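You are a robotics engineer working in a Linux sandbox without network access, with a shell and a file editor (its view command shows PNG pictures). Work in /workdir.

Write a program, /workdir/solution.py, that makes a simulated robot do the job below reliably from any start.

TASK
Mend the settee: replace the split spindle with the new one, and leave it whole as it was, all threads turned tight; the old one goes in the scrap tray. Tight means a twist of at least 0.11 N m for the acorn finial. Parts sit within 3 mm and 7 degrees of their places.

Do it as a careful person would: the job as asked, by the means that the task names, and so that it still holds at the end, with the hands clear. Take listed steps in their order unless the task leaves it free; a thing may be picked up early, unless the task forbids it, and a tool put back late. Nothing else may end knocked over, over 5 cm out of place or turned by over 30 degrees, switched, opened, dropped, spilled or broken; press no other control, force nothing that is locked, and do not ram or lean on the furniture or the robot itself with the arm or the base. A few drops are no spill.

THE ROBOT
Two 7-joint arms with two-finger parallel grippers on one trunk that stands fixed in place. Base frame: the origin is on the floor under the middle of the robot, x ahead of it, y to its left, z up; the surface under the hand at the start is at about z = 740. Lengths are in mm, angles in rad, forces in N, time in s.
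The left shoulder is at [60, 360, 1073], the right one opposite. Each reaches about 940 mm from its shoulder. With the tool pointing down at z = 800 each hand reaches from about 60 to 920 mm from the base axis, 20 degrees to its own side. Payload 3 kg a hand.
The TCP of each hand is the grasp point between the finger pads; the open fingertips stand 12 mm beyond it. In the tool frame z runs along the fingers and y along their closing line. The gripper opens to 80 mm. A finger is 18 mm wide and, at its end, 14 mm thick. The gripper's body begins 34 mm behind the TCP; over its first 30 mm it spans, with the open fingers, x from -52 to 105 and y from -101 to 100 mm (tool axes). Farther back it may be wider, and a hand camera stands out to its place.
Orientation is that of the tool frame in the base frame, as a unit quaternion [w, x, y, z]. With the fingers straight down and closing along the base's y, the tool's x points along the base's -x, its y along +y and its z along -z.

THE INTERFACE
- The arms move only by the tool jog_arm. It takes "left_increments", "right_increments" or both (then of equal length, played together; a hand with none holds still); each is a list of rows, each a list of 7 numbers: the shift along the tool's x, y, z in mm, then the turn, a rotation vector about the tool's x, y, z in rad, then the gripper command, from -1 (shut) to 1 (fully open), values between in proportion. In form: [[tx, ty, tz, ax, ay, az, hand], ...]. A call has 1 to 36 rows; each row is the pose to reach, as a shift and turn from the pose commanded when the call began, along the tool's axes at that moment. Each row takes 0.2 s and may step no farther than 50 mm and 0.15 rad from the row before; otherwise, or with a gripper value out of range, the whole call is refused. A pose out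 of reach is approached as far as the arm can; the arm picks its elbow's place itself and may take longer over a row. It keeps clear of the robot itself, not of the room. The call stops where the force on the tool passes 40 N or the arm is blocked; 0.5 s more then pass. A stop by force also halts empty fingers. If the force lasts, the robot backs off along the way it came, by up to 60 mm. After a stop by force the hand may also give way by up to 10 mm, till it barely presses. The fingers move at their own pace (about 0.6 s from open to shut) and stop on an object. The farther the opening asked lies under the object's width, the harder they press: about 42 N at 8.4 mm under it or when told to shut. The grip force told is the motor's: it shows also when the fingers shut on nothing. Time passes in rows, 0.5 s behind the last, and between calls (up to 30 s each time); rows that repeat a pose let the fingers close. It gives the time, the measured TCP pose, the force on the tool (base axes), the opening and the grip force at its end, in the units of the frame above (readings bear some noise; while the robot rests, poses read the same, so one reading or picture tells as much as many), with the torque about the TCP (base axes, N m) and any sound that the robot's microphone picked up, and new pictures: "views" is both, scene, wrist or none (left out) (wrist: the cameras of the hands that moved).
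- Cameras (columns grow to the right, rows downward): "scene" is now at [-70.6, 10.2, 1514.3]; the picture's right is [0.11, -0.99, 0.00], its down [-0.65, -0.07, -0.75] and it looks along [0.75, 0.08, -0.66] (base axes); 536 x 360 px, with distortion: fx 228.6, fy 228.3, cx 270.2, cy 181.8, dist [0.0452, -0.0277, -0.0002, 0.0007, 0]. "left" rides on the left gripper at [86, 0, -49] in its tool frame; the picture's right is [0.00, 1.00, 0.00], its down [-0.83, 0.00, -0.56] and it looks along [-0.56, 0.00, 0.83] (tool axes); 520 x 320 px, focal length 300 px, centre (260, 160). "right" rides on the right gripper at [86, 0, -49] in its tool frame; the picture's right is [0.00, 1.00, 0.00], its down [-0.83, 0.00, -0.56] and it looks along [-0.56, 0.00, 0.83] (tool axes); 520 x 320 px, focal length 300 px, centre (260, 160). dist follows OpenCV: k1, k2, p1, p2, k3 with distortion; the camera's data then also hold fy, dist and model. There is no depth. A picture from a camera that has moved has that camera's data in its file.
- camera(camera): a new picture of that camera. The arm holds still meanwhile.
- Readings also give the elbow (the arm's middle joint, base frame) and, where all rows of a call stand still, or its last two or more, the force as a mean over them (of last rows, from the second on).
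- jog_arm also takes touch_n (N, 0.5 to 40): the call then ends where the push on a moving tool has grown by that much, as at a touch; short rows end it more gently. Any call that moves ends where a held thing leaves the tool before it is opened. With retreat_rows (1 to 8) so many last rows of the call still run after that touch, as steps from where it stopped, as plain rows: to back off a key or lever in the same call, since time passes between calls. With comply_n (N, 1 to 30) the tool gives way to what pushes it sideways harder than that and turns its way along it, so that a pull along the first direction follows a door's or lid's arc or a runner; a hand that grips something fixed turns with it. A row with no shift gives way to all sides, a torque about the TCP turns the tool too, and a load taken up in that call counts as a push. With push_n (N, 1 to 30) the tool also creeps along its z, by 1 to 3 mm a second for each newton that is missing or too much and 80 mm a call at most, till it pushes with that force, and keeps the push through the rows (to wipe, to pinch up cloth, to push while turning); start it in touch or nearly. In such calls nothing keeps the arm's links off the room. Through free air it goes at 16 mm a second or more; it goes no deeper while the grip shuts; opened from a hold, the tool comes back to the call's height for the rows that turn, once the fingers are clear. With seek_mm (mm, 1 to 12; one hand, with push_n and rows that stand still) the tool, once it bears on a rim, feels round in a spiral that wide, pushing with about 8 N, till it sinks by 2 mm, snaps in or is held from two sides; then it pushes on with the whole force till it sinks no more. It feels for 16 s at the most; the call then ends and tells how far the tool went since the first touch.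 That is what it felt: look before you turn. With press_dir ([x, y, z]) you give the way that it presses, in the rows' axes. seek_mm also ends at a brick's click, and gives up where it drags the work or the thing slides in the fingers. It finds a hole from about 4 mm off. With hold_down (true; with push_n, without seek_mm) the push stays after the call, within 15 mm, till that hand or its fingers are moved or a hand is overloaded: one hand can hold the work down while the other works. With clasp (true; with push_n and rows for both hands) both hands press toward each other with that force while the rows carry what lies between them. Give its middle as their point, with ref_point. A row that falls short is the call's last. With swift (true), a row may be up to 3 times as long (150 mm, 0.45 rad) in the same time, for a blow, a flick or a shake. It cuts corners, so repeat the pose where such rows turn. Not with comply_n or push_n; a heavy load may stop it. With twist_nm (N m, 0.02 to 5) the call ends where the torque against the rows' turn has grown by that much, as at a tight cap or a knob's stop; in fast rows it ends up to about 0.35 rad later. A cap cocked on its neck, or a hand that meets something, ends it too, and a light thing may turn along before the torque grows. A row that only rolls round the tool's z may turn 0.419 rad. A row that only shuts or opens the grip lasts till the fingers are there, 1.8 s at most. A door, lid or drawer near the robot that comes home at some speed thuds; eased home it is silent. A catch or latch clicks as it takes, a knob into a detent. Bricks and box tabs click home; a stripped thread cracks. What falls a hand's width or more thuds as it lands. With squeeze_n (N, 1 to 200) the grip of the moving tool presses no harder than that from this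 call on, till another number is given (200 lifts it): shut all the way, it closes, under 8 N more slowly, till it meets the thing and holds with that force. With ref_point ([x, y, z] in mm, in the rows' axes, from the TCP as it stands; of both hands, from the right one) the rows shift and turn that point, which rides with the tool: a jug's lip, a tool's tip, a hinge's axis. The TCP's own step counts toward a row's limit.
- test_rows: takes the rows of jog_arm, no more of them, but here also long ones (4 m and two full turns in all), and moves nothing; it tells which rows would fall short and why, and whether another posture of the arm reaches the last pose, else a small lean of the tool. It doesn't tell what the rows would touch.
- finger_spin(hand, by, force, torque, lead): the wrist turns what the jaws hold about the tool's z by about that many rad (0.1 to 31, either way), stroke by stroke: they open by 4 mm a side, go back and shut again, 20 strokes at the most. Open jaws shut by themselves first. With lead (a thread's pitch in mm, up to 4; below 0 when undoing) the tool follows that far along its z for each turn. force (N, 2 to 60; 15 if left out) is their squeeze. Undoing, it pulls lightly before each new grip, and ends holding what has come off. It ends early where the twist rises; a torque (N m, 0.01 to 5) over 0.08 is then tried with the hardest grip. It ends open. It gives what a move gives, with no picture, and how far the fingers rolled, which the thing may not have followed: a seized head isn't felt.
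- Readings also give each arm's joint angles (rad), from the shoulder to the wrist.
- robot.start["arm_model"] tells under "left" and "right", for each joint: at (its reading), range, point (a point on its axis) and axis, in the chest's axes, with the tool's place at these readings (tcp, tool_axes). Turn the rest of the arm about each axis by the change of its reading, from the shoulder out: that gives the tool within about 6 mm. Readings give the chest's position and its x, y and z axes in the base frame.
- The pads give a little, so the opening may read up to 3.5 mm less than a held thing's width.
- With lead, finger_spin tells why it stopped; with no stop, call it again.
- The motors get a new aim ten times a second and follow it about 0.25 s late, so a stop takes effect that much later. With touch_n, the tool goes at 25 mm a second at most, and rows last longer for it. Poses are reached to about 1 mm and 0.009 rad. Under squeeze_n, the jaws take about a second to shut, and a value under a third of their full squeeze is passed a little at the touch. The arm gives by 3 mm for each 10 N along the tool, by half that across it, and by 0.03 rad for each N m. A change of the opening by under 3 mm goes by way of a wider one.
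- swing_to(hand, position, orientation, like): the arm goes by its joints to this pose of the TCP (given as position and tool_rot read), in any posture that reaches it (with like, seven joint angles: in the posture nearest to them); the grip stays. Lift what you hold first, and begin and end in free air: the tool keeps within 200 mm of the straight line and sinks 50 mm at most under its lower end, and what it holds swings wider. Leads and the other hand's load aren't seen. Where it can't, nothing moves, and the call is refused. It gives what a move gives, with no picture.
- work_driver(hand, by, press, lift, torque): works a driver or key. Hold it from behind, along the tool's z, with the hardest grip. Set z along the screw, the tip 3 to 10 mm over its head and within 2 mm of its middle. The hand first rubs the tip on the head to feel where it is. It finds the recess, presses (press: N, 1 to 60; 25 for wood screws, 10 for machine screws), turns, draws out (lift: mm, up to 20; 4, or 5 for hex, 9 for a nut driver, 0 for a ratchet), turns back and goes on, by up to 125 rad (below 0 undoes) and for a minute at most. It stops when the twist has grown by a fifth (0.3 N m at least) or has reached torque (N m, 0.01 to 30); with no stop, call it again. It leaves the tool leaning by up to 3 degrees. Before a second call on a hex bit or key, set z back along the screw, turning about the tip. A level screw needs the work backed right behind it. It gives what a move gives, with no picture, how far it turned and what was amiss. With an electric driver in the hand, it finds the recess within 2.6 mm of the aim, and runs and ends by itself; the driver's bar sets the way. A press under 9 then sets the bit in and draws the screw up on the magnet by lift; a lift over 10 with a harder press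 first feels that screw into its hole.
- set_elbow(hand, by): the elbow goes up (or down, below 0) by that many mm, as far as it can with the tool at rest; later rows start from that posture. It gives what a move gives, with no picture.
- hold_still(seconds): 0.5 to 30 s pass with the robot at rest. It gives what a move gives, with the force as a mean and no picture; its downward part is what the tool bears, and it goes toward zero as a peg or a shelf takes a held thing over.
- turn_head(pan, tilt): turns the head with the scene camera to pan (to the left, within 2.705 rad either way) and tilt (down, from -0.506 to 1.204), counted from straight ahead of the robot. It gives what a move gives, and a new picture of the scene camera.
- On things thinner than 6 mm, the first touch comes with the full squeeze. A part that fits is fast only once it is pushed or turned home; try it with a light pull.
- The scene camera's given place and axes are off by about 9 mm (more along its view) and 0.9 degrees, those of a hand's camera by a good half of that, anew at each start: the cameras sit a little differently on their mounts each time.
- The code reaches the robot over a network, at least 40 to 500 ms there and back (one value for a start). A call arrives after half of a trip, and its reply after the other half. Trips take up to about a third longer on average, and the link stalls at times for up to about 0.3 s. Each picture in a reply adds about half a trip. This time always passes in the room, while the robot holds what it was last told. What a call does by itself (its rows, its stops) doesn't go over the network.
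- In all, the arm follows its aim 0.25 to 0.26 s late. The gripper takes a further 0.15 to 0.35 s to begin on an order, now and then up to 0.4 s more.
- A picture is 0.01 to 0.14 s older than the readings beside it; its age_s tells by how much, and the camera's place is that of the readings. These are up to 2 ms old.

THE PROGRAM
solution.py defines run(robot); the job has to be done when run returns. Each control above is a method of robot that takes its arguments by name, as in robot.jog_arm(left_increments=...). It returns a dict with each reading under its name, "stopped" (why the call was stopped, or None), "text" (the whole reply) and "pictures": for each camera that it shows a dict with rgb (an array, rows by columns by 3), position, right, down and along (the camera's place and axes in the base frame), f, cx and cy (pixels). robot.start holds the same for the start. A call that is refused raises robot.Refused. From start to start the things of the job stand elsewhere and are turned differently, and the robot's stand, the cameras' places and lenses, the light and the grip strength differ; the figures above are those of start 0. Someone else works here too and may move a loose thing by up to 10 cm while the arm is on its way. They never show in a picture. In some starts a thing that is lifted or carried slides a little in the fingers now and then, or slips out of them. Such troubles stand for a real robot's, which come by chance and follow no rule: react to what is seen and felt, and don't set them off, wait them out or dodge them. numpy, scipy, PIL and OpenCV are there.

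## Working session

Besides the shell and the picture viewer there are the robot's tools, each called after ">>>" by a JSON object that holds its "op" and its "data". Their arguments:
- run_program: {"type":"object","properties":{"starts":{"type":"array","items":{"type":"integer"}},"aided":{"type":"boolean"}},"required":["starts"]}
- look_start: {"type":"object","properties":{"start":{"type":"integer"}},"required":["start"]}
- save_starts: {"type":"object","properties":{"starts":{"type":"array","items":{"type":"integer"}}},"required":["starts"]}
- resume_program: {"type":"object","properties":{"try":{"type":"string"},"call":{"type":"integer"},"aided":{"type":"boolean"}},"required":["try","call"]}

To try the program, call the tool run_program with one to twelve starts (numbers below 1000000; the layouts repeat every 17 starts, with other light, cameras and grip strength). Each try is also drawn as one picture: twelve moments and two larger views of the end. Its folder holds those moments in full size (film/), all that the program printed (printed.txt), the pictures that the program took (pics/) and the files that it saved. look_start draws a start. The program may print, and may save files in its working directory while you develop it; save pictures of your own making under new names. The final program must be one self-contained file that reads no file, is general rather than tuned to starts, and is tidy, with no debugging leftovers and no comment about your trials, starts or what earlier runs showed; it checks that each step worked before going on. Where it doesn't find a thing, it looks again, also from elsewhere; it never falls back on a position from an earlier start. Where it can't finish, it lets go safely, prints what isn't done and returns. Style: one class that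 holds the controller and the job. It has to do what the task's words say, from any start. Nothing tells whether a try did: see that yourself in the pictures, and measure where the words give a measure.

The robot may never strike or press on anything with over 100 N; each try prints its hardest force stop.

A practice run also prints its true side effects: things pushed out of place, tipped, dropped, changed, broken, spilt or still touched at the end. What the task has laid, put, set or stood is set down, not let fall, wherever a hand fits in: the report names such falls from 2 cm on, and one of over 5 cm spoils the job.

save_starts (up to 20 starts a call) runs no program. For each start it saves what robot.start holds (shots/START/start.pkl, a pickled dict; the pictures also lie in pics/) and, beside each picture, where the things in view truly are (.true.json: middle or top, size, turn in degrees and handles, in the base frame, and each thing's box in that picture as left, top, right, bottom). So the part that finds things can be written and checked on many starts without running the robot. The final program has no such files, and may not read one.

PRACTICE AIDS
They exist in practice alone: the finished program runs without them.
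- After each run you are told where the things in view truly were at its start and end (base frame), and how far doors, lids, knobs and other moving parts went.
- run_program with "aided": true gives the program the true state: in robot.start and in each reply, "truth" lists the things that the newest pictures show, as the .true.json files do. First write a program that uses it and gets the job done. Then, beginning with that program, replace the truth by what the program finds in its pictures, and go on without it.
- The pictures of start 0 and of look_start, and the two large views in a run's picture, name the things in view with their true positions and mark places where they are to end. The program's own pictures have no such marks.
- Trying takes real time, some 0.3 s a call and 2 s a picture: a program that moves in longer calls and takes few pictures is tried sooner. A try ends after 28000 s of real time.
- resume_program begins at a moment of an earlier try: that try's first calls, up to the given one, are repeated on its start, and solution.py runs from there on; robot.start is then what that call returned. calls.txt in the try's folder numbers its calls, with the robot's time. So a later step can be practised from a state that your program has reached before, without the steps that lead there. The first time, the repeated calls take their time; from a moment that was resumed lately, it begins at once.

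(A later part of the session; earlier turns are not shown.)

```bash
cd /workdir; cat src/g_find.py src/i_steps.py
```

```text
    # ------------------------------------------------------------------------ finding things

    def follow_settee(self, views, spreads=None):
        """Fit the settee to wide views, with a search if it has moved far; False if that fails."""
        spreads, before = {"settee": SLID, **(spreads or {})}, dict(self.poses)
        for span in (0, 130):
            if span:
                places = places_around(before["settee"][:3, 3], span, 6.5)
                [(_, pose)] = self.search(views, SETTEE_MARKS, places,
                                          [turn(z=a) for a in np.arange(72) * np.pi / 36], self.fitted())
                self.note("settee", pose)
            if match(self.refit(views, spreads), "settee", "crest rail") > 0.6:
                if self.first_place is not None and norm((self.poses["settee"] - before["settee"])[:3, 3]) > 35:
                    self.first_place = self.poses["settee"] @ inv(before["settee"]) @ self.first_place
                return True
            self.poses = dict(before)
        return False

    def find_settee(self):
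        """Find the settee and calibrate both hand cameras on it; gives the views taken."""
        self.parents, self.sheet = {}, []
        for views in self.overviews():
            [(score, pose)] = self.search(views, SETTEE_MARKS, self.table_places(16),
                                          [turn(z=a) for a in np.arange(24) * np.pi / 12], [])
            if score > 0.6:
                break
        else:
            raise RuntimeError("the settee is nowhere to be seen")
        self.note("settee", pose)
        for name, seat in SEATS.items():
            self.note(name, pose @ seat, "settee")
        standing, views = (6, 6, 3, 0, 0, 0.04), []
        for hand, sign in SIDES.items():
            self.use(hand)
            wide = self.look_around(apply(self.where("settee"), (0, 0, 130)), 350,
                                    (-0.6 * sign, 0.9), (0, 1.35), (0.8 * sign, 0.75))
            if not self.follow_settee(wide, {"settee": standing, f"{hand} camera": MOUNT}):
                raise RuntimeError("what was seen is not the settee")
            views += wide + [self.look_at_settee((105 * sign, 40, 200), 160, 0.4 * sign, 0.6),
                             self.look_at_settee((105 * sign, -30, 110), 170, 0.8 * sign, 0.35)]
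        fit = self.refit(views, {"settee": standing, "left camera": MOUNT, "right camera": MOUNT},
                         (6, 4, 2, 2))
        if match(fit, "settee", "crest rail") < 0.65:
            raise RuntimeError("the views of the settee do not agree")
        self.table = self.where("settee")[2, 3]
        return views

    def find_sheet(self, views):
        places = lattice(np.arange(650, 1100, 8), np.arange(-400, 600, 25), [self.table])
        [(score, pose)] = self.search(views, SHEET_MARKS, places,
                                      [turn(z=a) for a in np.arange(-5, 6) * 0.05], [])
        if score > 0.25:
            self.sheet = [Piece("sheet", SHEET, HIDDEN, pose @ frame((-10, 0, 0)) @ SHEET_LEAN)]

    def facing(self):
        """The heading of someone who stands before the settee."""
        return heading_of(self.where("settee")[:3, 1])

    def look_at_settee(self, point, distance, aside, dip):
        return self.look(apply(self.where("settee"), point), distance, self.facing() + aside, dip)

    def blueness(self, views, name):
        """How blue a spindle looks, where the views show it."""
        pieces, values = self.others([]), []
        for view in self.mounted(views):
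            pixels = project(view, apply(self.where(name), lattice([0], [0], range(-9, 10, 3))))
            pixels = pixels[in_picture(view, pixels, 3)]
            hits = first_hits(view.pose[:3, 3], rays(view, pixels), pieces + view.blinds)[0]
            own = [0 <= hit < len(pieces) and pieces[hit].name == name for hit in hits]
            values.extend(sample(view.cues["blue"], pixels[own]))
        if len(values) < 3:
            raise RuntimeError(f"the {name} is hidden")
        return np.mean(values)

    def find(self, name, views=None):
        """Find a loose thing: in the views given or near its last place, then anywhere."""
        if views is None:
            last = np.append(self.where(name)[:2, 3], self.table)
            self.nearer_hand(last)
            views = self.look_around(last, 380, (-0.4, 1.1), (0.5, 1.25))
        tried = []
        for seen in chain([views], self.overviews()):
            for score, guess in self.guesses(seen, name):
                if score > 0.2 and all(norm(guess[:3, 3] - place) > 30 for place in tried):
                    if self.examine(name, guess):
                        return
                    tried.append(guess[:3, 3])
        raise RuntimeError(f"the {name} is nowhere to be seen")

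    def guesses(self, views, name):
        """Scores and poses for a loose thing: the likeliest on the table, then one on the seat."""
        if name == "scrap tray":
            return self.search(views, TRAY_MARKS, self.table_places(8),
                               [turn(z=a) for a in np.arange(12) * np.pi / 12], [name], 3)
        seat = apply(self.where("settee"), lattice(range(-114, 115, 6), range(-48, 49, 6), [SEAT_TOP]))
        on_table = self.search_part(views, name, self.table_places(6), 3)
        return ([guess for guess in on_table if guess[0] > on_table[0][0] - 0.35]
                + self.search_part(views, name, seat)[:1])

    def search_part(self, views, name, places, count=1):
        """Scores and poses, the best first, for a part that rests on one of some places."""
        support = "settee" if places[0, 2] > self.table + 50 else "scrap tray"
        return sorted((guess for height, R in attitudes(name) for guess in self.search(
            views, MARKS[name], places + height * UP, [R], [name, support], count)),
            key=lambda guess: -guess[0])

    def nearer_hand(self, point):
        self.use(min(HANDS, key=lambda hand: norm(self.from_shoulder(hand, point))
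                     + 100 * (hand != self.hand)))

    def examine(self, name, guess):
        """Take a closer look at what may be a loose thing, and note it; False if it is not."""
        self.nearer_hand(guess[:3, 3])
        self.note(name, guess)
        if name == "scrap tray":
            return self.follow_tray(self.look_around(guess[:3, 3], 340, (0, 1.3)))
        views = self.look_around(guess[:3, 3], 230, (-0.55, 0.75), (0, 1.35), (0.55, 0.75))
        return self.follow_part(name, views)

    def follow_part(self, name, views):
        """Correct the place of a loose part, and how it rests; False if it is not about there."""
        guesses = self.search_part(views, name, places_around(self.foot_of(name), 36, 3))
        share, best = 0, self.where(name)
        for score, pose in guesses:
            if share > 0.85 or score < max(guesses[0][0] - 0.25, 0.25):
                break
            self.note(name, pose)
            play = np.array([0.005, 0.005, 0.15]) * self.lies(name)
            found = match(self.refit(views, {name: (6, 6, 2, *play)}, (7, 4, 2)), name)
            if found > share:
                share, best = found, self.where(name)
        self.note(name, best)
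        return share > 0.55

    def foot_of(self, name):
        """The point under a thing's origin, level with its lowest part."""
        return np.append(self.where(name)[:2, 3], vertices(self.pieces([name]))[:, 2].min())

    def lies(self, name):
        return abs(self.where(name)[2, 2]) < 0.9

    def follow_tray(self, views):
        """Correct the place of the tray by some views; False if it is not about there."""
        guess = self.where("scrap tray")
        turns = [turn(z=a) @ guess[:3, :3] for a in np.arange(-6, 7) * 0.05]
        [(score, pose)] = self.search(views, TRAY_MARKS, places_around(guess[:3, 3], 30, 2), turns,
                                      ["scrap tray"])
        if score > 0.35:
            self.note("scrap tray", pose)
        return score > 0.35

    def free_spots(self, name):
        """Bare places on the table, near the settee, where a part can wait; the best first."""
        middle = apply(self.where("settee"), (100 * self.sign, -120, 0))
        views = self.mounted(self.look_around(middle, 480, (-0.4, 1.2), (0.4, 1.35)))
        places = places_around(middle, 270, 30)
        bare = sweep(views, SPOT_MARKS, places, [np.eye(3)], self.others([]))[0]
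        apart = gaps(places + 20 * UP, 0, self.others([name]))
        good = (bare > bare.max() - 0.12) & (bare > 0.6) & (apart > 80)
        if not good.any():
            raise RuntimeError(f"there is no free place for the {name}")
        costs = self.carry_costs(self.where(name)[:3, 3], places) - 5 * bare - np.minimum(apart, 140) / 60
        return places[good][np.argsort(costs[good])[:90]]

    def survey(self):
        views = self.find_settee()
        blue = {word: self.blueness(views, f"{word} spindle") for word in SIDES}
        split, sound = sorted(blue, key=blue.get)
        if blue[sound] - blue[split] < 0.4:
            raise RuntimeError("it is unclear which spindle is split")
        self.sign, self.socket = SIDES[split], SEATS[f"{split} spindle"]
        self.arm_rest, self.bobbin = f"{split} arm rest", f"{split} bobbin"
        self.finial, self.far_finial = f"{split} finial", f"{sound} finial"
        self.note("split spindle", self.where(f"{split} spindle"), "settee")
        del self.parents[f"{split} spindle"]
        self.first_place = self.where("settee")
        self.find_sheet(views)
        self.find("scrap tray", views)
        self.find("new spindle", views)

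    # ------------------------------------------------------------------------ the steps

    def bring_near(self):
        """If a finial is out of reach from above, shift the settee by as little as will do."""
        def farthest(place):
            return max(norm(self.from_shoulder(self.hands_for(name)[0], apply(place, SEATS[name][:3, 3]))[:2])
                       for name in (self.finial, self.far_finial))

        if farthest(self.where("settee")) > REACH:
            self.shift_settee(lambda place: farthest(place) < REACH - 15)
        if farthest(self.where("settee")) > REACH:
            raise RuntimeError("a finial is still out of reach")

    def ease_far_finial(self):
        """A little play at this end lets the crest rail tilt."""
        self.bring_near()
        self.reach_for_finial(self.far_finial)
        self.hold_settee(self.far_finial)
        for _ in range(1 if self.astray(self.far_finial)[2] > 0.7 else 2):
            self.regrip(WOUND)
            self.roll(-2 * WOUND)
        if self.leave_finial(self.far_finial) < 1.2:
            raise RuntimeError("it did not come loose")

    def unscrew(self, name):
        """Undo a finial stroke by stroke, till a light pull brings it away."""
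        self.reach_for_finial(name)
        self.hold_settee(name)
        rise = self.astray(name)[2]
        while rise < 12:
            self.regrip(WOUND)
            self.roll(-2 * WOUND)
            rise += PITCH * WOUND / np.pi
            if rise > 6.5 and self.comes_away(name):
                self.centre_on(name)
                self.note(name, self.where(name), self.hand)
                self.release_settee()
                self.carry(raised(self.aims[self.hand], 30))
                return
        raise RuntimeError(f"the {name} does not come off")

    def take_finial_off(self):
        name = self.finial
        if self.parents[name] is None:
            self.find(name)
            if self.foot_of(name)[2] > self.table + 50 or self.in_tray(name):
                self.move_aside(name)
        elif self.held():
            self.set_down(name, self.free_spots(name))
        else:
            self.bring_near()
            spots = self.free_spots(name)
            self.unscrew(name)
            self.set_down(name, spots)

    def swing_arm_rest_out(self):
        self.review()
        if self.swing() < SWUNG - 0.15:
            grasp = self.swing_arm_rest(SWUNG)
            self.carry(self.arm_rest_at(SWUNG, 0) @ grasp, step=2, touch_n=4)
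            self.let_go(self.arm_rest, 44, "settee")
            if match(self.review(), self.arm_rest) < 0.5 or self.swing() < SWUNG - 0.15:
                raise RuntimeError("it does not stand aside")

    def scrap_split_spindle(self):
        name = "split spindle"
        if self.failures:
            self.find("scrap tray")
        if self.parents[name] == "settee":
            self.pull_out(name, partial(self.layings, name))
        elif not self.held():
            self.find(name)
            if not self.in_tray(name):
                self.fetch(name, partial(self.layings, name))
        if self.held():
            self.lay_in_tray(name)
            if not (self.examine(name, self.where(name)) and self.in_tray(name)):
                raise RuntimeError("it is not seen in the tray")

    def in_tray(self, name):
        return (np.abs(change(self.where("scrap tray"), self.where(name))[:2]) < (58, 43)).all()

    def lay_in_tray(self, name):
        poses, costs = self.layings(name, self.grasp_on(name))
        opening = min(self.opening(self.hand) + 15, 80)
        pose = poses[self.choose(descents(poses), opening, costs, without=[name], least=3)]
        self.go(raised(pose, HOVER + 40))
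        self.check_hold()
        tray = self.where("scrap tray")
        if not self.follow_tray([self.picture()]):
            raise RuntimeError("the tray is not where it was")
        pose = frame((self.where("scrap tray") - tray)[:3, 3]) @ pose
        self.carry(raised(pose, 35))
        self.carry(raised(pose, -4), touch_n=2)
        if self.tool(self.hand)[2, 3] > pose[2, 3] + 10:
            raise RuntimeError("something is in the way at the tray")
        self.note(name, self.where(name))
        self.grip(opening)
        self.glide(raised(self.aims[self.hand], HOVER + 20))

    def fit_new_spindle(self):
        name = "new spindle"
        if self.held() and self.failures > 2:
            self.set_down(name, self.free_spots(name))
        elif self.parents[name] is None and self.failures:
            self.find(name)
        if self.parents[name] is None:
            self.fetch(name, partial(self.seatings, name))
        elif not self.held() and self.astray(name)[2] > 2.5:
            self.pull_out(name, partial(self.seatings, name))
        if self.held():
            self.bring_over_seat(name)
            self.feel_in(name)
            self.let_go(name, 36, "settee")
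            self.poses[name] = self.socket.copy()
        if match(self.review(), name) < 0.4 or self.astray(name)[2] > 2.5:
            raise RuntimeError("it does not stand in the seat")

    def swing_arm_rest_home(self):
        if self.parents["new spindle"] != "settee":
            self.swing_arm_rest_out()
            self.fit_new_spindle()
        grasp = self.swing_arm_rest(0)
        self.see_in_hand(self.arm_rest, self.picture(), {"new spindle": (0.5, 0.5, 0, 0.02, 0.02, 0)})
        grasp = inv(self.poses[self.arm_rest])
        self.settle(self.arm_rest_at(0) @ grasp)
        self.carry(self.arm_rest_at(0, tilt=0) @ grasp, self.arm_rest_at(0, -2, 0) @ grasp, step=2, touch_n=6)
        self.let_go(self.arm_rest, 44, "settee")
        self.poses[self.bobbin] = SEATS[self.bobbin].copy()
        self.review()
        if norm(self.astray(self.arm_rest, (0, -80, 0))) > 3.2:
            raise RuntimeError("it does not sit on the spindle")

    def press_rail_down(self):
        end = np.array([105 * self.sign, 0, 0])
        if self.astray("crest rail", end)[2] > 1.2:
            poses = [self.where("crest rail") @ tool_at((78 * self.sign, 0, 27), heading, lean)
                     for heading in (0, np.pi) for lean in (0, -0.2, 0.2)]
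            grasp = self.pick_grasp("crest rail", poses, 0, 0.5 * np.array([0, 1, 1, 0, 1, 1]))
            self.reach_for("crest rail", grasp, 0)
            above = self.aims[self.hand]
            self.glide(raised(above, -20), step=3, touch_n=10)
            self.glide(raised(above, 45))
            self.poses["crest rail"] = SEATS["crest rail"].copy()
            self.grip(48)
            self.review()
            if self.astray("crest rail", end)[2] > 2:
                raise RuntimeError("it stays up")

    def put_finial_on(self):
        name = self.finial
        if self.held():
            self.set_down(name, self.free_spots(name))
        elif self.parents[name] is None and self.failures:
            self.find(name)
        if self.parents[name] is None:
            self.bring_near()
            self.fetch(name, partial(self.seatings, name), leans=[0], hands=self.hands_for(name)[:1])
        elif self.failures % 2:
            self.reach_for_finial(name)
        else:
            self.unscrew(name)
        if self.held():
            self.set_on_post(name)
        self.turn_tight(name)

    def set_on_post(self, name):
        """Lower the held finial onto its post, and start it on its thread with one full stroke."""
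        taken = self.poses[name].copy()
        self.bring_over_seat(name)
        self.aim(name, 22)
        slid = change(taken, self.poses[name])
        if norm(slid[:2]) > 4 or slid[2] < -11 or norm(slid[3:]) > 0.07:
            raise RuntimeError("it sits badly in the fingers")
        self.poses[name] = frame((taken[0, 3], 0, self.poses[name][2, 3]), taken[:3, :3])
        self.roll(-WOUND - self.wrist(), 0)
        pose = self.seating(name)
        self.settle(raised(pose, 14))
        if self.carry(pose, step=2, touch_n=4):
            raise RuntimeError("the post was not felt")
        self.roll(WOUND - self.wrist())
        if self.comes_away(name):
            raise RuntimeError("its thread did not catch")
        self.note(name, self.where(name), "settee")
        self.grip(40)
        self.glide(raised(self.aims[self.hand], min(slid[2], 0)))

    def tighten_far_finial(self):
        self.review()
        self.bring_near()
        self.reach_for_finial(self.far_finial)
        self.turn_tight(self.far_finial)

    def put_settee_back(self):
        self.return_settee(self.first_place)

    def inspect(self):
        fit = self.review()
        for name in (self.finial, self.far_finial, "crest rail", self.bobbin, self.arm_rest, "new spindle"):
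            if (self.parents[name] != "settee" or fit.found[name] < 0.3 * fit.expected[name]
                    or norm(self.astray(name, body_of(name).mean(0))) > 3):
                raise RuntimeError(f"the {name} is not in its place")

    def stand_down(self):
        """Set down whatever is still held, and take the hand clear."""
        for name in self.held():
            self.set_down(name, self.free_spots(name))
        self.go(HOMES[self.hand])

    # ------------------------------------------------------------------------ the whole job

    def withdraw(self):
        """Draw the hand back from whatever it was at; a loose part that it holds comes along."""
        self.release_settee()
        for name in self.held():
            at_seat = norm(self.where(name)[:3, 3] - self.seat_of(name)) < 15
            if name != self.arm_rest and self.opening(self.hand) < 9:
                self.give_up_for_lost(name)
            elif name == self.arm_rest or (at_seat and not self.comes_away(name)):
                self.note(name, self.where(name), "settee")
        if self.held():
            self.glide(raised(self.aims[self.hand], HOVER), touch_n=8)
        else:
            self.grip(min(max(self.opening(self.hand) + 16, 36), 48))
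            self.glide(backed(self.aims[self.hand], HOVER), touch_n=8)

    def give_up_for_lost(self, name):
        """Note that a part has fallen, to somewhere about below its last place."""
        self.note(name, frame((*self.where(name)[:2, 3], self.table), turn(y=np.pi / 2)))

    def take_stock(self):
        """Look the settee over: a part may have come off it, or have fallen back into its place."""
        needs = {name: (0.2, -3) for name in (self.finial, "split spindle", "new spindle")
                 if name in self.fitted()}
        for name, rise in ((self.finial, 7), ("split spindle", 0), ("new spindle", 0)):
            if self.parents[name] is None and norm(self.foot_of(name)[:2] - self.seat_of(name)[:2]) < 20:
                self.note(name, self.where("settee") @ raised(SEATS.get(name, self.socket), rise), "settee")
                needs[name] = (0.5, 3)
        fit = self.review()
        for name, (share, more) in needs.items():
            if fit.found[name] < share * fit.expected[name] + more:
                self.give_up_for_lost(name)

    def attempt(self, text, step):
        """Carry out a step, with fresh looks and other choices after any trouble."""
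        for self.failures in range(ATTEMPTS):
            try:
                if self.failures:
                    self.withdraw()
                if self.failures and step not in (self.survey, self.withdraw, self.stand_down):
                    self.take_stock()
                step()
                return True
            except (RuntimeError, self.robot.Refused) as trouble:
                print(f"Trying to {text}: {trouble}")
        return False

    def mend(self):
        steps = self.steps()
        while steps and self.attempt(*steps[0]):
            del steps[0]
        if steps:
            self.attempt("let go", self.withdraw)
        self.attempt("take the hands clear", self.stand_down)
        print("Not done: " + "; ".join(text for text, _ in steps) if steps else "The settee is mended.")

    def steps(self):
        return [("find the parts", self.survey),
                ("ease the far finial", self.ease_far_finial),
                ("take the near finial off", self.take_finial_off),
                ("swing the arm rest aside", self.swing_arm_rest_out),
                ("put the split spindle in the scrap tray", self.scrap_split_spindle),
                ("fit the new spindle", self.fit_new_spindle),
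                ("put the arm rest back", self.swing_arm_rest_home),
                ("press the crest rail down", self.press_rail_down),
                ("screw the near finial on", self.put_finial_on),
                ("tighten the far finial", self.tighten_far_finial),
                ("put the settee back", self.put_settee_back),
                ("check the settee", self.inspect)]


def run(robot):
    Mender(robot).mend()
```

```bash
cd /workdir; cat src/h_handle.py
```

```text
    def review(self):
        """Look the settee over, and bring the places of its movable parts up to date."""
        views = [self.look_at_settee((30 * self.sign, 0, 130), 340, 0.2 * self.sign, 0.85)]
        if not self.follow_settee(views):
            views = self.look_around(self.where("settee")[:3, 3], 520, (-0.4, 1.0), (0.4, 1.3))
            if not self.follow_settee(views):
                raise RuntimeError("the settee is not to be found")
        views.append(self.look_at_settee((105 * self.sign, -10, 160), 220, 0.8 * self.sign, 0.45))
        play = {"settee": SLID, "crest rail": (0, 0, 3, 0, 0.03, 0), self.bobbin: RISEN,
                self.arm_rest: HINGED, self.finial: RISEN, self.far_finial: RISEN,
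                "new spindle": (0.5, 0.5, 3, 0.02, 0.02, 0)}
        play = {name: play[name] for name in play if name in self.fitted()}
        fit = self.refit(views, play)
        if match(fit, self.arm_rest) < 0.5:
            swings = [self.arm_rest_at(swing, 0, 0) for swing in np.arange(-0.24, 1.5, 0.08)]
            self.likeliest(self.arm_rest, [self.where(self.arm_rest), *swings], views, HINGED)
            fit = self.refit(views, play)
        if match(fit, "settee", "crest rail") < 0.6:
            raise RuntimeError("the settee has moved")
        return fit

    def seat_of(self, name):
        """The point where a part belongs."""
        return apply(self.where("settee"), SEATS.get(name, self.socket)[:3, 3])

    def astray(self, name, point=(0, 0, 0)):
        """How far a point of a fitted part is from its proper place, in the settee's axes."""
        seat = SEATS.get(name, self.socket)
        return apply(self.poses[name], point) - apply(seat, point)

    # ------------------------------------------------------------------------ handling

    def pick_grasp(self, name, poses, opening, costs=0.0, onward=None, hands=None):
        """Choose a hand and one of some tool poses on a thing; gives that in its frame, or None.

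        onward(grasp) gives the tool poses that would put it where it is to go, and their costs.
        """
        runs = [[backed(pose, distance) for distance in (HOVER, 30, 0)] for pose in poses]
        grasps, later, totals = inv(self.where(name)) @ np.array(poses), {}, {}
        for hand in hands or self.free_hands():
            rates = self.rate(hand, runs, opening, costs, [name])
            for k in np.flatnonzero(np.isfinite(rates)):
                kind = hand, tuple(grasps[k, 2, :3].round(2))
                if onward and kind not in later:
                    goals, fees = onward(right_way_up(name, grasps[k]))
                    later[kind] = self.rate(hand, descents(goals), opening, fees, [name], least=3).min()
                totals[hand, k] = rates[k] + later.get(kind, 0)
        if min(totals.values(), default=np.inf) == np.inf:
            return None
        hand, k = min(totals, key=totals.get)
        self.use(hand)
        return grasps[k]

    def reach_for(self, name, grasp, opening):
        """Bring the open fingers round a thing, with a last look at it on the way."""
        if grasp is None:
            raise RuntimeError(f"no hand can get at the {name}")
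        self.grip(opening)
        self.go(backed(self.where(name) @ grasp, HOVER))
        mover = self.parents[name] or name
        spreads = {mover: SLID} if mover == "settee" or self.lies(name) else {name: (6, 6, 0, 0, 0, 0)}
        if name == self.arm_rest:
            spreads[name] = HINGED
        fit = self.refit([self.picture()], spreads)
        if match(fit, mover) < 0.55 or fit.found[name] < 0.35 * fit.expected[name] - 2:
            raise RuntimeError(f"the {name} is not where it was")
        pose = self.where(name) @ grasp
        self.settle(backed(pose, 35))
        if not self.glide(pose, touch_n=5):
            raise RuntimeError(f"the fingers met something on their way to the {name}")

    def take(self, name, *widths):
        """Shut the fingers on a thing, which should hold them apart by one of its widths."""
        self.grip(0)
        if not min(widths) - 4.5 < self.opening(self.hand) < max(widths) + 2:
            raise RuntimeError(f"the fingers did not close on the {name}")
        self.note(name, self.where(name), self.hand)
        self.poses[name] = inv(right_way_up(name, self.grasp_on(name)))
        self.poses[name][1, 3] = 0      # the fingers centre it

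    def pick_up(self, name, onward, leans=(0.3, 0.45, 0.6, 0.15), hands=None, makeshift=False):
        """Lift a loose part, in a grasp that suits what comes next; False if there is none.

        A makeshift grasp may take a lying part askew, or a standing one high up.
        """
        place, size = self.where(name), np.ptp(body_of(name), axis=0)
        widths = (15, size.max()) if makeshift else (size[0],)
        if self.lies(name):
            points, leans = [self.foot_of(name) + 17.5 * UP], (-0.85, -0.7, -0.4, 0, 0.25, 0.45)
            headings = heading_of(place[:3, 2]) + COMPASS[::2 if makeshift else 8]
        else:
            heights = (9, 13) if makeshift else [6 * ("spindle" in name)]
            points, headings = apply(place, np.outer(heights, UP)), COMPASS
        poses = [tool_at(point, *way) for point in points for way in lattice(headings, leans)]
        costs = np.tile(0.15 * np.arange(len(leans)), len(points) * len(headings))
        opening = min(max(widths) + 14, 80)
        grasp = self.pick_grasp(name, poses, opening, costs, onward, hands)
        if grasp is not None:
            self.reach_for(name, grasp, opening)
            self.take(name, *widths)
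            self.carry(raised(self.aims[self.hand], HOVER + 20))
        return grasp is not None

    def fetch(self, name, onward, **options):
        """Pick up a loose part; as long as it rests badly for what comes next, move it first."""
        for _ in range(6):
            if self.pick_up(name, onward, **options):
                return
            self.move_aside(name)
        raise RuntimeError(f"there is no good grasp on the {name}")

    def move_aside(self, name):
        """Take a loose part to a free spot; if the settee is in the way, move that off it meanwhile."""
        def room(settee):
            return norm(np.maximum(np.abs(apply(inv(settee), self.foot_of(name))[:2]) - SEAT_HALF, 0))

        spots, place = self.free_spots(name), self.where("settee")
        onward = partial(self.restings, name, spots[::4])
        while not (self.pick_up(name, onward) or self.pick_up(name, onward, makeshift=True)):
            needed = max(room(self.where("settee")) + 45, 70)
            if needed > 170 or self.foot_of(name)[2] > self.table + 50:
                raise RuntimeError(f"no hand can get at the {name}")
            self.shift_settee(lambda settee: room(settee) > needed, name)
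            self.find(name)
        self.set_down(name, spots)
        self.return_settee(place)

    def carry(self, *poses, **options):
        """Glide with a thing in the fingers, and make sure that it is still there."""
        arrived = self.glide(*poses, **options)
        self.check_hold()
        return arrived

    def check_hold(self):
        if self.opening(self.hand) < 9:
            raise RuntimeError(f"the {self.held()[0]} slipped out of the fingers")

    def let_go(self, name, opening, parent=None):
        self.note(name, self.where(name), parent)
        self.grip(opening)
        self.glide(backed(self.aims[self.hand], HOVER))

    def grasp_on(self, name):
        return inv(self.poses[name])

    def see_in_hand(self, name, view, spreads=None):
        """Measure how the held thing sits in the fingers, and with it what else is asked for."""
        return self.refit([view], {name: (2, 0.3, 2, 0, 0.03, 0), "settee": SLID, **(spreads or {})})

    def restings(self, name, spots, grasp):
        """Tool poses, and costs, that set a part on a spot: as upright as may be, and easy to retake."""
        leans = np.arange(-17, 10) * 0.05
        rests = np.array(FINIAL_TILTS if "finial" in name else [np.pi / 2])
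        tilts = np.arccos(np.clip([tool_at(UP, 0, lean)[2, :3] @ grasp[2, :3] for lean in leans], -1, 1))
        off = np.abs(tilts[:, None] - rests)
        costs = (4 * rests + off + 20 * (off > 0.33)).min(1)
        best = costs.argmin()
        poses = touchdowns(name, grasp, lattice(COMPASS[::2], [leans[best]]))
        retakes = [tool_at(18 * UP, heading_of(pose[:3, :3] @ grasp[2, :3]), -0.85) if tilts[best] > 0.8
                   else tool_at(20 * UP, heading) for pose, heading in zip(poses, COMPASS[::2])]
        runs = [[frame(spot) @ backed(pose, distance) for distance in (HOVER, 0)]
                for spot in spots for pose in retakes]
        later = np.minimum(self.rate(self.hands_for(self.finial)[0], runs, 42, 0.0, [name]), 5)
        return ([frame(spot) @ pose for spot in spots for pose in poses],
                costs[best] + later + 0.003 * np.arange(len(runs)))

    def set_down(self, name, spots):
        """Set the held part on one of some spots of the table, and see how it has come to rest."""
        poses, costs = self.restings(name, spots, self.grasp_on(name))
        opening = min(self.opening(self.hand) + 15, 80)
        pose = poses[self.choose(descents(poses), opening, costs, without=[name], least=3)]
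        self.go(raised(pose, HOVER))
        if not self.carry(raised(pose, 12), touch_n=3):
            raise RuntimeError("something is in the way on the table")
        if self.carry(raised(pose, -8), step=2, touch_n=2.5):
            raise RuntimeError("the table was not felt")
        self.let_go(name, opening)
        if not self.examine(name, self.where(name)):
            self.find(name)

    def seatings(self, name, grasp):
        """Tool poses, and costs, that hold a part at its seat; a finial has to be in line."""
        asides = np.arange(28) * np.pi / 14
        askew = "finial" in name and grasp[2, 2] > -0.99
        return ([upright_over(grasp, self.seat_of(name), self.facing() + aside) for aside in asides],
                np.inf if askew else 0.3 * (1 - np.cos(asides)))

    def layings(self, name, grasp):
        """Tool poses, and costs, that lay a part in the tray, flat enough to settle without a fall."""
        poses = touchdowns(name, grasp, lattice(COMPASS, np.arange(-5, 3) * 0.15))
        steep = np.abs(poses[:, 2, :3] @ grasp[2, :3])
        return (frame(apply(self.where("scrap tray"), 4.5 * UP)) @ poses,
                np.where(steep < 0.62, 2 * steep, np.inf))

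    def seating(self, name):
        """The tool pose that seats the held part, with the hand on its present heading."""
        return upright_over(self.grasp_on(name), self.seat_of(name),
                            heading_of(self.aims[self.hand][:3, 1]) - np.pi / 2)

    def bring_over_seat(self, name):
        poses, costs = self.seatings(name, self.grasp_on(name))
        number = self.choose(descents(poses), self.opening(self.hand) + 15, costs, without=[name])
        self.go(raised(poses[number], HOVER))
        self.aim(name, HOVER)

    def aim(self, name, height):
        """Hold a part over its seat, and see where both are; it may have slid down in the fingers."""
        self.check_hold()
        self.settle(raised(self.seating(name), height))
        self.check_hold()
        view = self.picture()
        self.likeliest(name, [raised(self.where(name), -drop) for drop in (0, *range(3, 17, 2))],
                       [view], (1, 0.5, 1, 0, 0, 0))
        if match(self.see_in_hand(name, view), "settee", "crest rail") < 0.55:
            raise RuntimeError("the settee is not where it was")

    def feel_in(self, name):
        """Lower the held spindle into its hole; where it meets the rim, look again and try all round."""
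        for offset in ((0, 0, 0), (0, 0, 0), *ring(2.5, count=6)[[0, 2, 4, 1, 3, 5]]):
            self.aim(name, TENON + 10)
            pose = frame(offset) @ self.seating(name)
            self.settle(raised(pose, TENON + 7))
            self.carry(raised(pose, -6), step=2, touch_n=13)
            if self.tool(self.hand)[2, 3] < pose[2, 3] + TENON - 4.5:
                return
            self.carry(raised(self.aims[self.hand], 8))
        raise RuntimeError("it did not go into its hole")

    def pull_out(self, name, onward):
        """Draw a spindle up out of the seat."""
        poses = [tool_at(apply(self.where(name), 6 * UP), self.facing() + aside, lean)
                 for aside, lean in lattice(np.arange(-4, 5) * 0.25, [0.45, 0.6, 0.3])]
        self.reach_for(name, self.pick_grasp(name, poses, 36, np.tile([0, 0.1, 0.4], 9), onward), 36)
        self.take(name, 19)
        if not self.comes_away(name):
            raise RuntimeError(f"the {name} does not come out")
        self.carry(raised(self.aims[self.hand], HOVER - 15))

    def move_settee(self, goals):
        """Lift the settee a little by its crest rail, and shift it to the first goal within reach."""
        rail = self.where("crest rail")
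        options = list(product(np.array(goals) @ inv(self.where("settee")),
                               [tool_at((0, 0, 4), *way) for way in lattice([0, np.pi], [-0.3, -0.45])]))
        runs = [[backed(rail @ grasp, HOVER), rail @ grasp, move @ rail @ grasp] for move, grasp in options]
        move, grasp = options[self.choose(runs, 44, np.arange(len(runs)) // 4, without=self.fitted())]
        self.reach_for("crest rail", grasp, 44)
        self.grip(0)
        if not 17 < self.opening(self.hand) < 24:
            raise RuntimeError("the fingers did not close on the crest rail")
        start, tool = self.aims[self.hand], self.tool(self.hand)
        self.glide(raised(start, 5), raised(move @ start, 5), move @ start, step=4)
        place = self.tool(self.hand) @ inv(tool) @ self.where("settee")
        self.note("settee", frame((*place[:2, 3], self.table), turn(z=heading_of(place[:3, 0]))))
        self.grip(44)
        self.glide(backed(self.aims[self.hand], HOVER))
        self.review()

    def return_settee(self, place):
        corners = body_of("settee")
        if norm(apply(place, corners) - apply(self.where("settee"), corners), axis=1).max() > 20:
            self.move_settee([place])

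    def shift_settee(self, suits, over=None):
        """Move the settee to the nearest free place that suits; it may pass over one thing."""
        def cost(goal):
            blocked = (np.abs(apply(inv(goal), clutter)[:, :2]) < SEAT_HALF + 12).all(1).any()
            return norm(apply(goal, corners) - apply(place, corners)) + 1000 * blocked

        place = self.where("settee")
        views = self.mounted(self.look_around(place[:3, 3], 480, (-0.4, 1.2), (0.4, 1.35)))
        places = places_around(place[:3, 3], 300, 10)
        clutter = places[sweep(views, CLUTTER_MARKS, places, [np.eye(3)], self.others([]))[0] > 0.5]
        corners = lattice([-125, -60, 0, 60, 125], [-56, 0, 56], [10, 70])
        goals = sorted((frame(place[:3, 3] + (x, y, 0), turn(z=a) @ place[:3, :3]) for x, y, a in
                        lattice(range(-160, 121, 4), range(-160, 161, 8), np.arange(-3, 4) * 0.05)), key=cost)
        around = self.others([*self.fitted(), over]) + self.sheet
        free = gaps(np.array([apply(goal, corners) for goal in goals]), 0, around).min(1) > 15
        goals = [goal for goal in compress(goals, free) if suits(goal)]
        if not goals:
            raise RuntimeError("there is no room to move the settee")
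        self.move_settee(goals[:1000:40])

    def hands_for(self, finial):
        """The hand on a finial's side of the table, and the other one."""
        across = self.where("settee")[1, 0] * SEATS[finial][0, 3]
        return HANDS if across > 0 else HANDS[::-1]

    def hold_settee(self, finial):
        """Keep the settee from turning along with a finial: the idle hand clasps the other one."""
        worker, self.holder = self.hands_for(finial)
        name = self.far_finial if finial == self.finial else self.finial
        place, post = self.seat_of(name), self.seat_of(finial)
        ways = lattice([0, -0.25, 0.25], [0.45, 0.3, 0.15])
        poses = [tool_at(self.where(name)[:3, 3], heading_of(post - place) + aside, lean)
                 for aside, lean in ways]
        apart = hand_gaps(poses, 48, [Piece("hand", HAND_SWEEP, HIDDEN, tool_at(post, 0))])
        self.hand = self.holder
        self.reach_for(name, self.pick_grasp(name, poses, 48, np.where(apart > 30, -apart / 30, np.inf)), 48)
        self.grip(31)
        self.hand = worker

    def release_settee(self):
        if self.holder:
            self.hand = self.holder
            self.grip(48)
            self.glide(backed(self.aims[self.hand], HOVER + 30), touch_n=15)
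            self.go(HOMES[self.hand])
            self.hand, self.holder = other_hand(self.hand), None

    def reach_for_finial(self, name):
        poses = [tool_at(self.where(name)[:3, 3], heading) for heading in COMPASS]
        self.reach_for(name, self.pick_grasp(name, poses, 48, hands=self.hands_for(name)[:1]), 48)

    def comes_away(self, name):
        """Whether the part in the fingers lifts without the settee; if not, they go back."""
        start = self.aims[self.hand]
        if self.glide(raised(start, 6 if "finial" in name else TENON + 5), step=2, touch_n=12):
            self.call("hold_still", seconds=1)
            if self.now[f"{self.hand}_wrist_force"][2] > -LOAD:
                return True
        self.glide(start)
        return False

    def centre_on(self, name):
        """Note that turning a finial has drawn its post under the hand."""
        drift = self.tool(self.hand)[:3, 3] - self.seat_of(name)
        self.note("settee", frame(drift * (1, 1, 0)) @ self.where("settee"))
        self.note(name, self.where("settee") @ raised(SEATS[name], drift[2]), "settee")

    def leave_finial(self, name):
        """Draw back from a finial that was turned, and see how high it stands on its post."""
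        self.centre_on(name)
        self.grip(48)
        self.release_settee()
        self.glide(backed(self.aims[self.hand], HOVER))
        view = self.look_at_settee(SEATS[name][:3, 3] * (0.7, 1, 0.75), 270, 0, 0.65)
        if not (self.follow_settee([view]) and match(self.refit([view], {name: RISEN}), name) > 0.5):
            raise RuntimeError(f"the {name} is not seen on its post")
        return self.astray(name)[2]

    def turn_tight(self, name):
        """Run a finial down its thread in quick strokes, then turn it slowly till it is tight."""
        self.hold_settee(name)
        for _ in range(14):
            if self.wrist() > WOUND - 0.5 or self.grips[self.hand] > -1:
                self.regrip(-WOUND)
            if self.roll(WOUND - self.wrist(), twist_nm=0.07):
                continue
            if self.wrist() > WOUND - 0.4:
                self.regrip(WOUND - 1.5)
            twists = []
            while len(twists) < 2 or (len(twists) < 8 and np.mean(twists[-2:]) > 0.05):
                self.roll(0.065)
                twists.append(self.now[f"{self.hand}_ft_torque"][2])
                if twists[-1] > 2 * TIGHT or (len(twists) > 3 and np.mean(twists[-3:]) > TIGHT):
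                    if self.leave_finial(name) > 1.5:
                        raise RuntimeError("it is tight but not screwed home")
                    return
        raise RuntimeError("it does not get tight")

    def arm_rest_at(self, swing, lift=None, tilt=None):
        """A pose of the arm rest on its post; by default, one that passes over the spindle's tip."""
        lift = np.interp(swing, (0.6, 0.8), (10.5, 4)) if lift is None else lift
        tilt = np.interp(swing, (0.6, 0.8), (0.044, 0)) if tilt is None else tilt
        return self.where("settee") @ raised(SEATS[self.arm_rest], lift) @ frame(
            R=turn(z=self.sign * swing) @ turn(x=-tilt))

    def swing(self):
        return self.sign * heading_of(self.poses[self.arm_rest][:3, 0])

    def swing_arm_rest(self, goal):
        """Take the arm rest, lift it and swing it round its post; gives the grasp on it."""
        def path():
            return [self.arm_rest_at(first, tilt=0), *map(self.arm_rest_at, np.linspace(first, goal, 10))]

        first = self.swing()
        spindles = [name for name in self.fitted() if "spindle" in name]
        grasps = [tool_at((0, -out, 7 + 2 * lean), np.pi / 2, lean) for out, lean in
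                  ((72, 0.2), (76, 0.1), (70, 0.3), (79, 0), (70, 0.42), (62, 0.42), (60, 0.55))]
        poses = self.where(self.arm_rest) @ np.array(grasps)
        costs = np.where(hand_gaps(poses, 44, self.pieces(spindles)) > 1, 0.1 * np.arange(7), np.inf)
        runs = [[backed(pose, HOVER), *(np.array(path()) @ grasp)] for pose, grasp in zip(poses, grasps)]
        grasp = grasps[self.choose(runs, 44, costs, without=[self.arm_rest, *spindles])]
        self.reach_for(self.arm_rest, grasp, 44)
        self.settle(self.where(self.arm_rest) @ grasp)
        self.take(self.arm_rest, 26)
        if not self.carry(*[pose @ grasp for pose in path()], step=7, touch_n=9):
            raise RuntimeError("the arm rest is stuck")
        self.poses[self.bobbin] = raised(SEATS[self.bobbin], 10.5 * (goal == 0))
        self.poses["crest rail"] = raised(SEATS["crest rail"], 5) @ frame(R=turn(y=-0.04 * self.sign))
        return grasp
```

```bash
cd /workdir; for s in 71 80; do echo == $s; grep -n "TROUBLE:\|=====" runs/033_start$s/log.txt; done; cat lg.sh; cat dev/dbg.py | head -80
```

```text
== 71
15:#35 t76 r2.5 ===== find the parts state saved
27:#60 t127 r3.9 ===== ease the far finial state saved
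93:#119 t272 r9.3 ===== take the near finial off state saved
104:#144 t322 r10.1 ===== swing the arm rest aside state saved
112:#156 t348 r10.4 TROUBLE: RuntimeError('the split spindle does not come out') ['scrap_split_spindle', 'pull_out']
113:#156 t348 r10.4 ===== TROUBLE state saved
127:#182 t388 r11.0 ===== put the split spindle in the scrap tray state saved
150:#215 t439 r11.8 ===== fit the new spindle state saved
164:#238 t476 r12.8 ===== put the arm rest back state saved
176:#253 t500 r13.1 ===== press the crest rail down state saved
226:#319 t639 r18.3 ===== screw the near finial on state saved
246:#357 t711 r20.1 ===== tighten the far finial state saved
247:#357 t711 r20.1 ===== put the settee back state saved
250:#361 t716 r20.2 ===== check the settee state saved
251:#362 t722 r20.2 ===== take the hands clear state saved
== 80
16:#35 t86 r2.2 ===== find the parts state saved
35:#80 t179 r4.0 ===== ease the far finial state saved
68:#140 t334 r8.9 ===== take the near finial off state saved
79:#164 t380 r9.7 ===== swing the arm rest aside state saved
87:#178 t411 r10.1 TROUBLE: RuntimeError('the split spindle does not come out') ['scrap_split_spindle', 'pull_out']
88:#178 t411 r10.1 ===== TROUBLE state saved
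101:#203 t452 r10.6 ===== put the split spindle in the scrap tray state saved
120:#231 t502 r11.2 ===== fit the new spindle state saved
134:#258 t548 r12.4 ===== put the arm rest back state saved
146:#273 t577 r12.8 ===== press the crest rail down state saved
192:#338 t725 r18.3 ===== screw the near finial on state saved
212:#377 t804 r20.6 ===== tighten the far finial state saved
219:#392 t832 r21.0 ===== put the settee back state saved
222:#396 t840 r21.1 ===== check the settee state saved
223:#397 t846 r21.1 ===== take the hands clear state saved
#!/bin/bash
# lg.sh run_dir from to [width]
awk -v a=$2 -v b=$3 '{n=substr($1,2)+0; if (n>=a && n<=b) print}' runs/$1/log.txt | sed -e 's/jog_arm //; s/ \[\]$//; s/force on the tool changed by as much as was asked/TOUCH/; s/  */ /g; s/\[ /[/g; s/ \]/]/g; s/, / /g; s/ r\[0\. 0\. 0\.\]//g' | cut -c1-${4:-200}

import pickle, time, traceback, os, sys
np.set_printoptions(precision=1, suppress=True, linewidth=170)
class Proxy:
    def __init__(s, r): s.r = r; s.n = 0; s.start = r.start; s.Refused = r.Refused; s.truth = None; s.pics = 0
    def __getattr__(s, k):
        f = getattr(s.r, k)
        def g(**a):
            s.n += 1
            if k == 'camera': s.pics += 1
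            out = f(**a)
            if out.get('truth'): s.truth = out['truth']
            return out
        return g
class Dev(Mender):
    verbose = 1
    def __init__(s, robot):
        s.logf = open('log.txt', 'w'); s.shots = []; s.t0 = time.time()
        super().__init__(Proxy(robot))
    def log(s, *a):
        print(f"#{s.robot.n} t{s.now['time']:.0f} r{(time.time() - s.t0) / 60:.1f}", *a, file=s.logf, flush=True)
    def call(s, control, **a):
        try: st = super().call(control, **a)
        except s.robot.Refused as e: s.log('REFUSED', control, e); raise
        h = s.hand
        if st or 'out of reach' in s.now['text'] or s.verbose > 1 or 'touch_n' in a or control == 'hold_still' or (control == 'jog_arm' and s.opening(h) < 30):
            s.log(control, h, s.now[h + '_position'], 'F', s.now[h + '_wrist_force'], 'T', s.now[h + '_ft_torque'], 'op', s.opening(h), f'w{s.wrist():.2f}', (st or '').replace('stopped in ', '').replace(' hand): the', '').split(';')[0][:110], [l[:200] for l in s.now['text'].split('\n') if 'out of reach' in l or l.startswith('sound')])
        if control == 'swing_to':
            d = np.abs(np.array(a['like']) - s.now[h + '_joint angles']).max()
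            if d > 0.3: s.log('swing posture off', np.round(a['like'], 1), np.round(s.now[h + '_joint angles'], 1))
        return st
    def brief(s, n):
        T = s.poses[n]; r = Rotation.from_matrix(T[:3, :3]).as_rotvec()
        if n in SEATS and s.parents.get(n) == 'settee': return f"{n} d{T[:3, 3] - SEATS[n][:3, 3]} r{np.degrees(r)}"
        return f"{n} {T[:3, 3]} r{np.degrees(r)}"
    def refit(s, views, spreads, *a, **k):
        t = time.time(); f = super().refit(views, spreads, *a, **k)
        if a and a[0] == (5, 2): s.shares.append(f'{match(f, *spreads):.1f}'); return f
        s.log(f'refit {len(views)}v {time.time() - t:.1f}s settee {match(f, "settee", "crest rail"):.2f} |', ' | '.join(f"{s.brief(n)} m{match(f, n):.2f}/{f.expected[n]}" for n in spreads))
        return f
    def likeliest(s, name, *a):
        s.shares = []; super().likeliest(name, *a); s.log('likeliest', name, ' '.join(s.shares))
    def search(s, views, marks, places, turns, without, count=1):
        t = time.time(); r = super().search(views, marks, places, turns, without, count)
        if len(turns) > 1: s.log(f'search {len(views)}v {marks[0][0]} {time.time() - t:.1f}s', [(round(float(sc), 2), p[:3, 3].round().tolist()) for sc, p in r])
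        return r
    def search_part(s, views, name, places, count=1):
        t = time.time(); r = super().search_part(views, name, places, count); out = []
        for sc, p in r:
            if all(norm(p[:3, 3] - o[1]) > 30 for o in out): out.append((round(float(sc), 2), p[:3, 3].round()))
        s.log(f'search_part {len(views)}v {name} {time.time() - t:.1f}s', out[:4]); return r
    def picture(s, camera=None):
        v = super().picture(camera)
        s.shots.append(dict(n=s.robot.n, view=v._replace(rgb=v.rgb.astype(np.uint8), tone=None, cues=None, blinds=[])._asdict(), tool=s.tool(s.hand), hand=s.hand, opening=s.opening(s.hand), poses=dict(s.poses), parents=dict(s.parents), truth=s.robot.truth))
        for n in s.held():
            for t in s.robot.truth or []:
                if 'centre' in t and n.split()[-1] in t['name'] and np.linalg.norm(t['centre'] - s.where(n)[:3, 3]) < 45 and 'arm' not in n:
                    s.log('TRUE in hand', t['name'], apply(inv(s.tool(s.hand)), t['centre']), 'tilt', t.get('tilt'), 'est', s.poses[n][:3, 3], 'tilt', round(float(np.degrees(np.arccos(abs(s.where(n)[2, 2])))), 1))
        pass
        return v
    def route(s, goal):
        t = time.time(); r = super().route(goal)
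        if len(r) > 1 or time.time() - t > 1: s.log(f'route {len(r)} legs {time.time() - t:.1f}s')
        return r
    def blueness(s, v, n):
        b = super().blueness(v, n); s.log('blueness', n, round(float(b), 2)); return b
    KEYS = 'aims grips hand holder table poses parents sign arm_rest bobbin finial far_finial socket first_place'.split()
    def attempt(s, text, step):
        def run():
            try: step()
            except Exception as e: s.log('TROUBLE:', repr(e), [f.name for f in traceback.extract_tb(e.__traceback__)][1:]); raise
        ok = super().attempt(text, step if step in (s.survey, s.withdraw, s.stand_down) else run); s.save(text + ('' if ok else ' FAILED')); pickle.dump(s.shots, open('shots.pkl', 'wb')); return ok
    def withdraw(s):
        s.save('TROUBLE'); super().withdraw()
    def save(s, tag):
        pickle.dump({'sheet': [p.pose for p in s.sheet], **{k: getattr(s, k) for k in s.KEYS}}, open(f'state_{s.robot.n}.pkl', 'wb')); s.log('=====', tag, 'state saved')
    def load(s, path):
        s.__dict__.update(pickle.load(open(path, 'rb'))); s.sheet = [Piece('sheet', SHEET, HIDDEN, p) for p in s.sheet]; s.robot.n = int(path.split('_')[-1][:-4]); s.aims = {h: s.tool(h) for h in HANDS}
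    def finish(s):
        pickle.dump(s.shots, open('shots.pkl', 'wb')); print('calls', s.robot.n, 'pics', s.robot.pics, 'time', s.now['time'])
```

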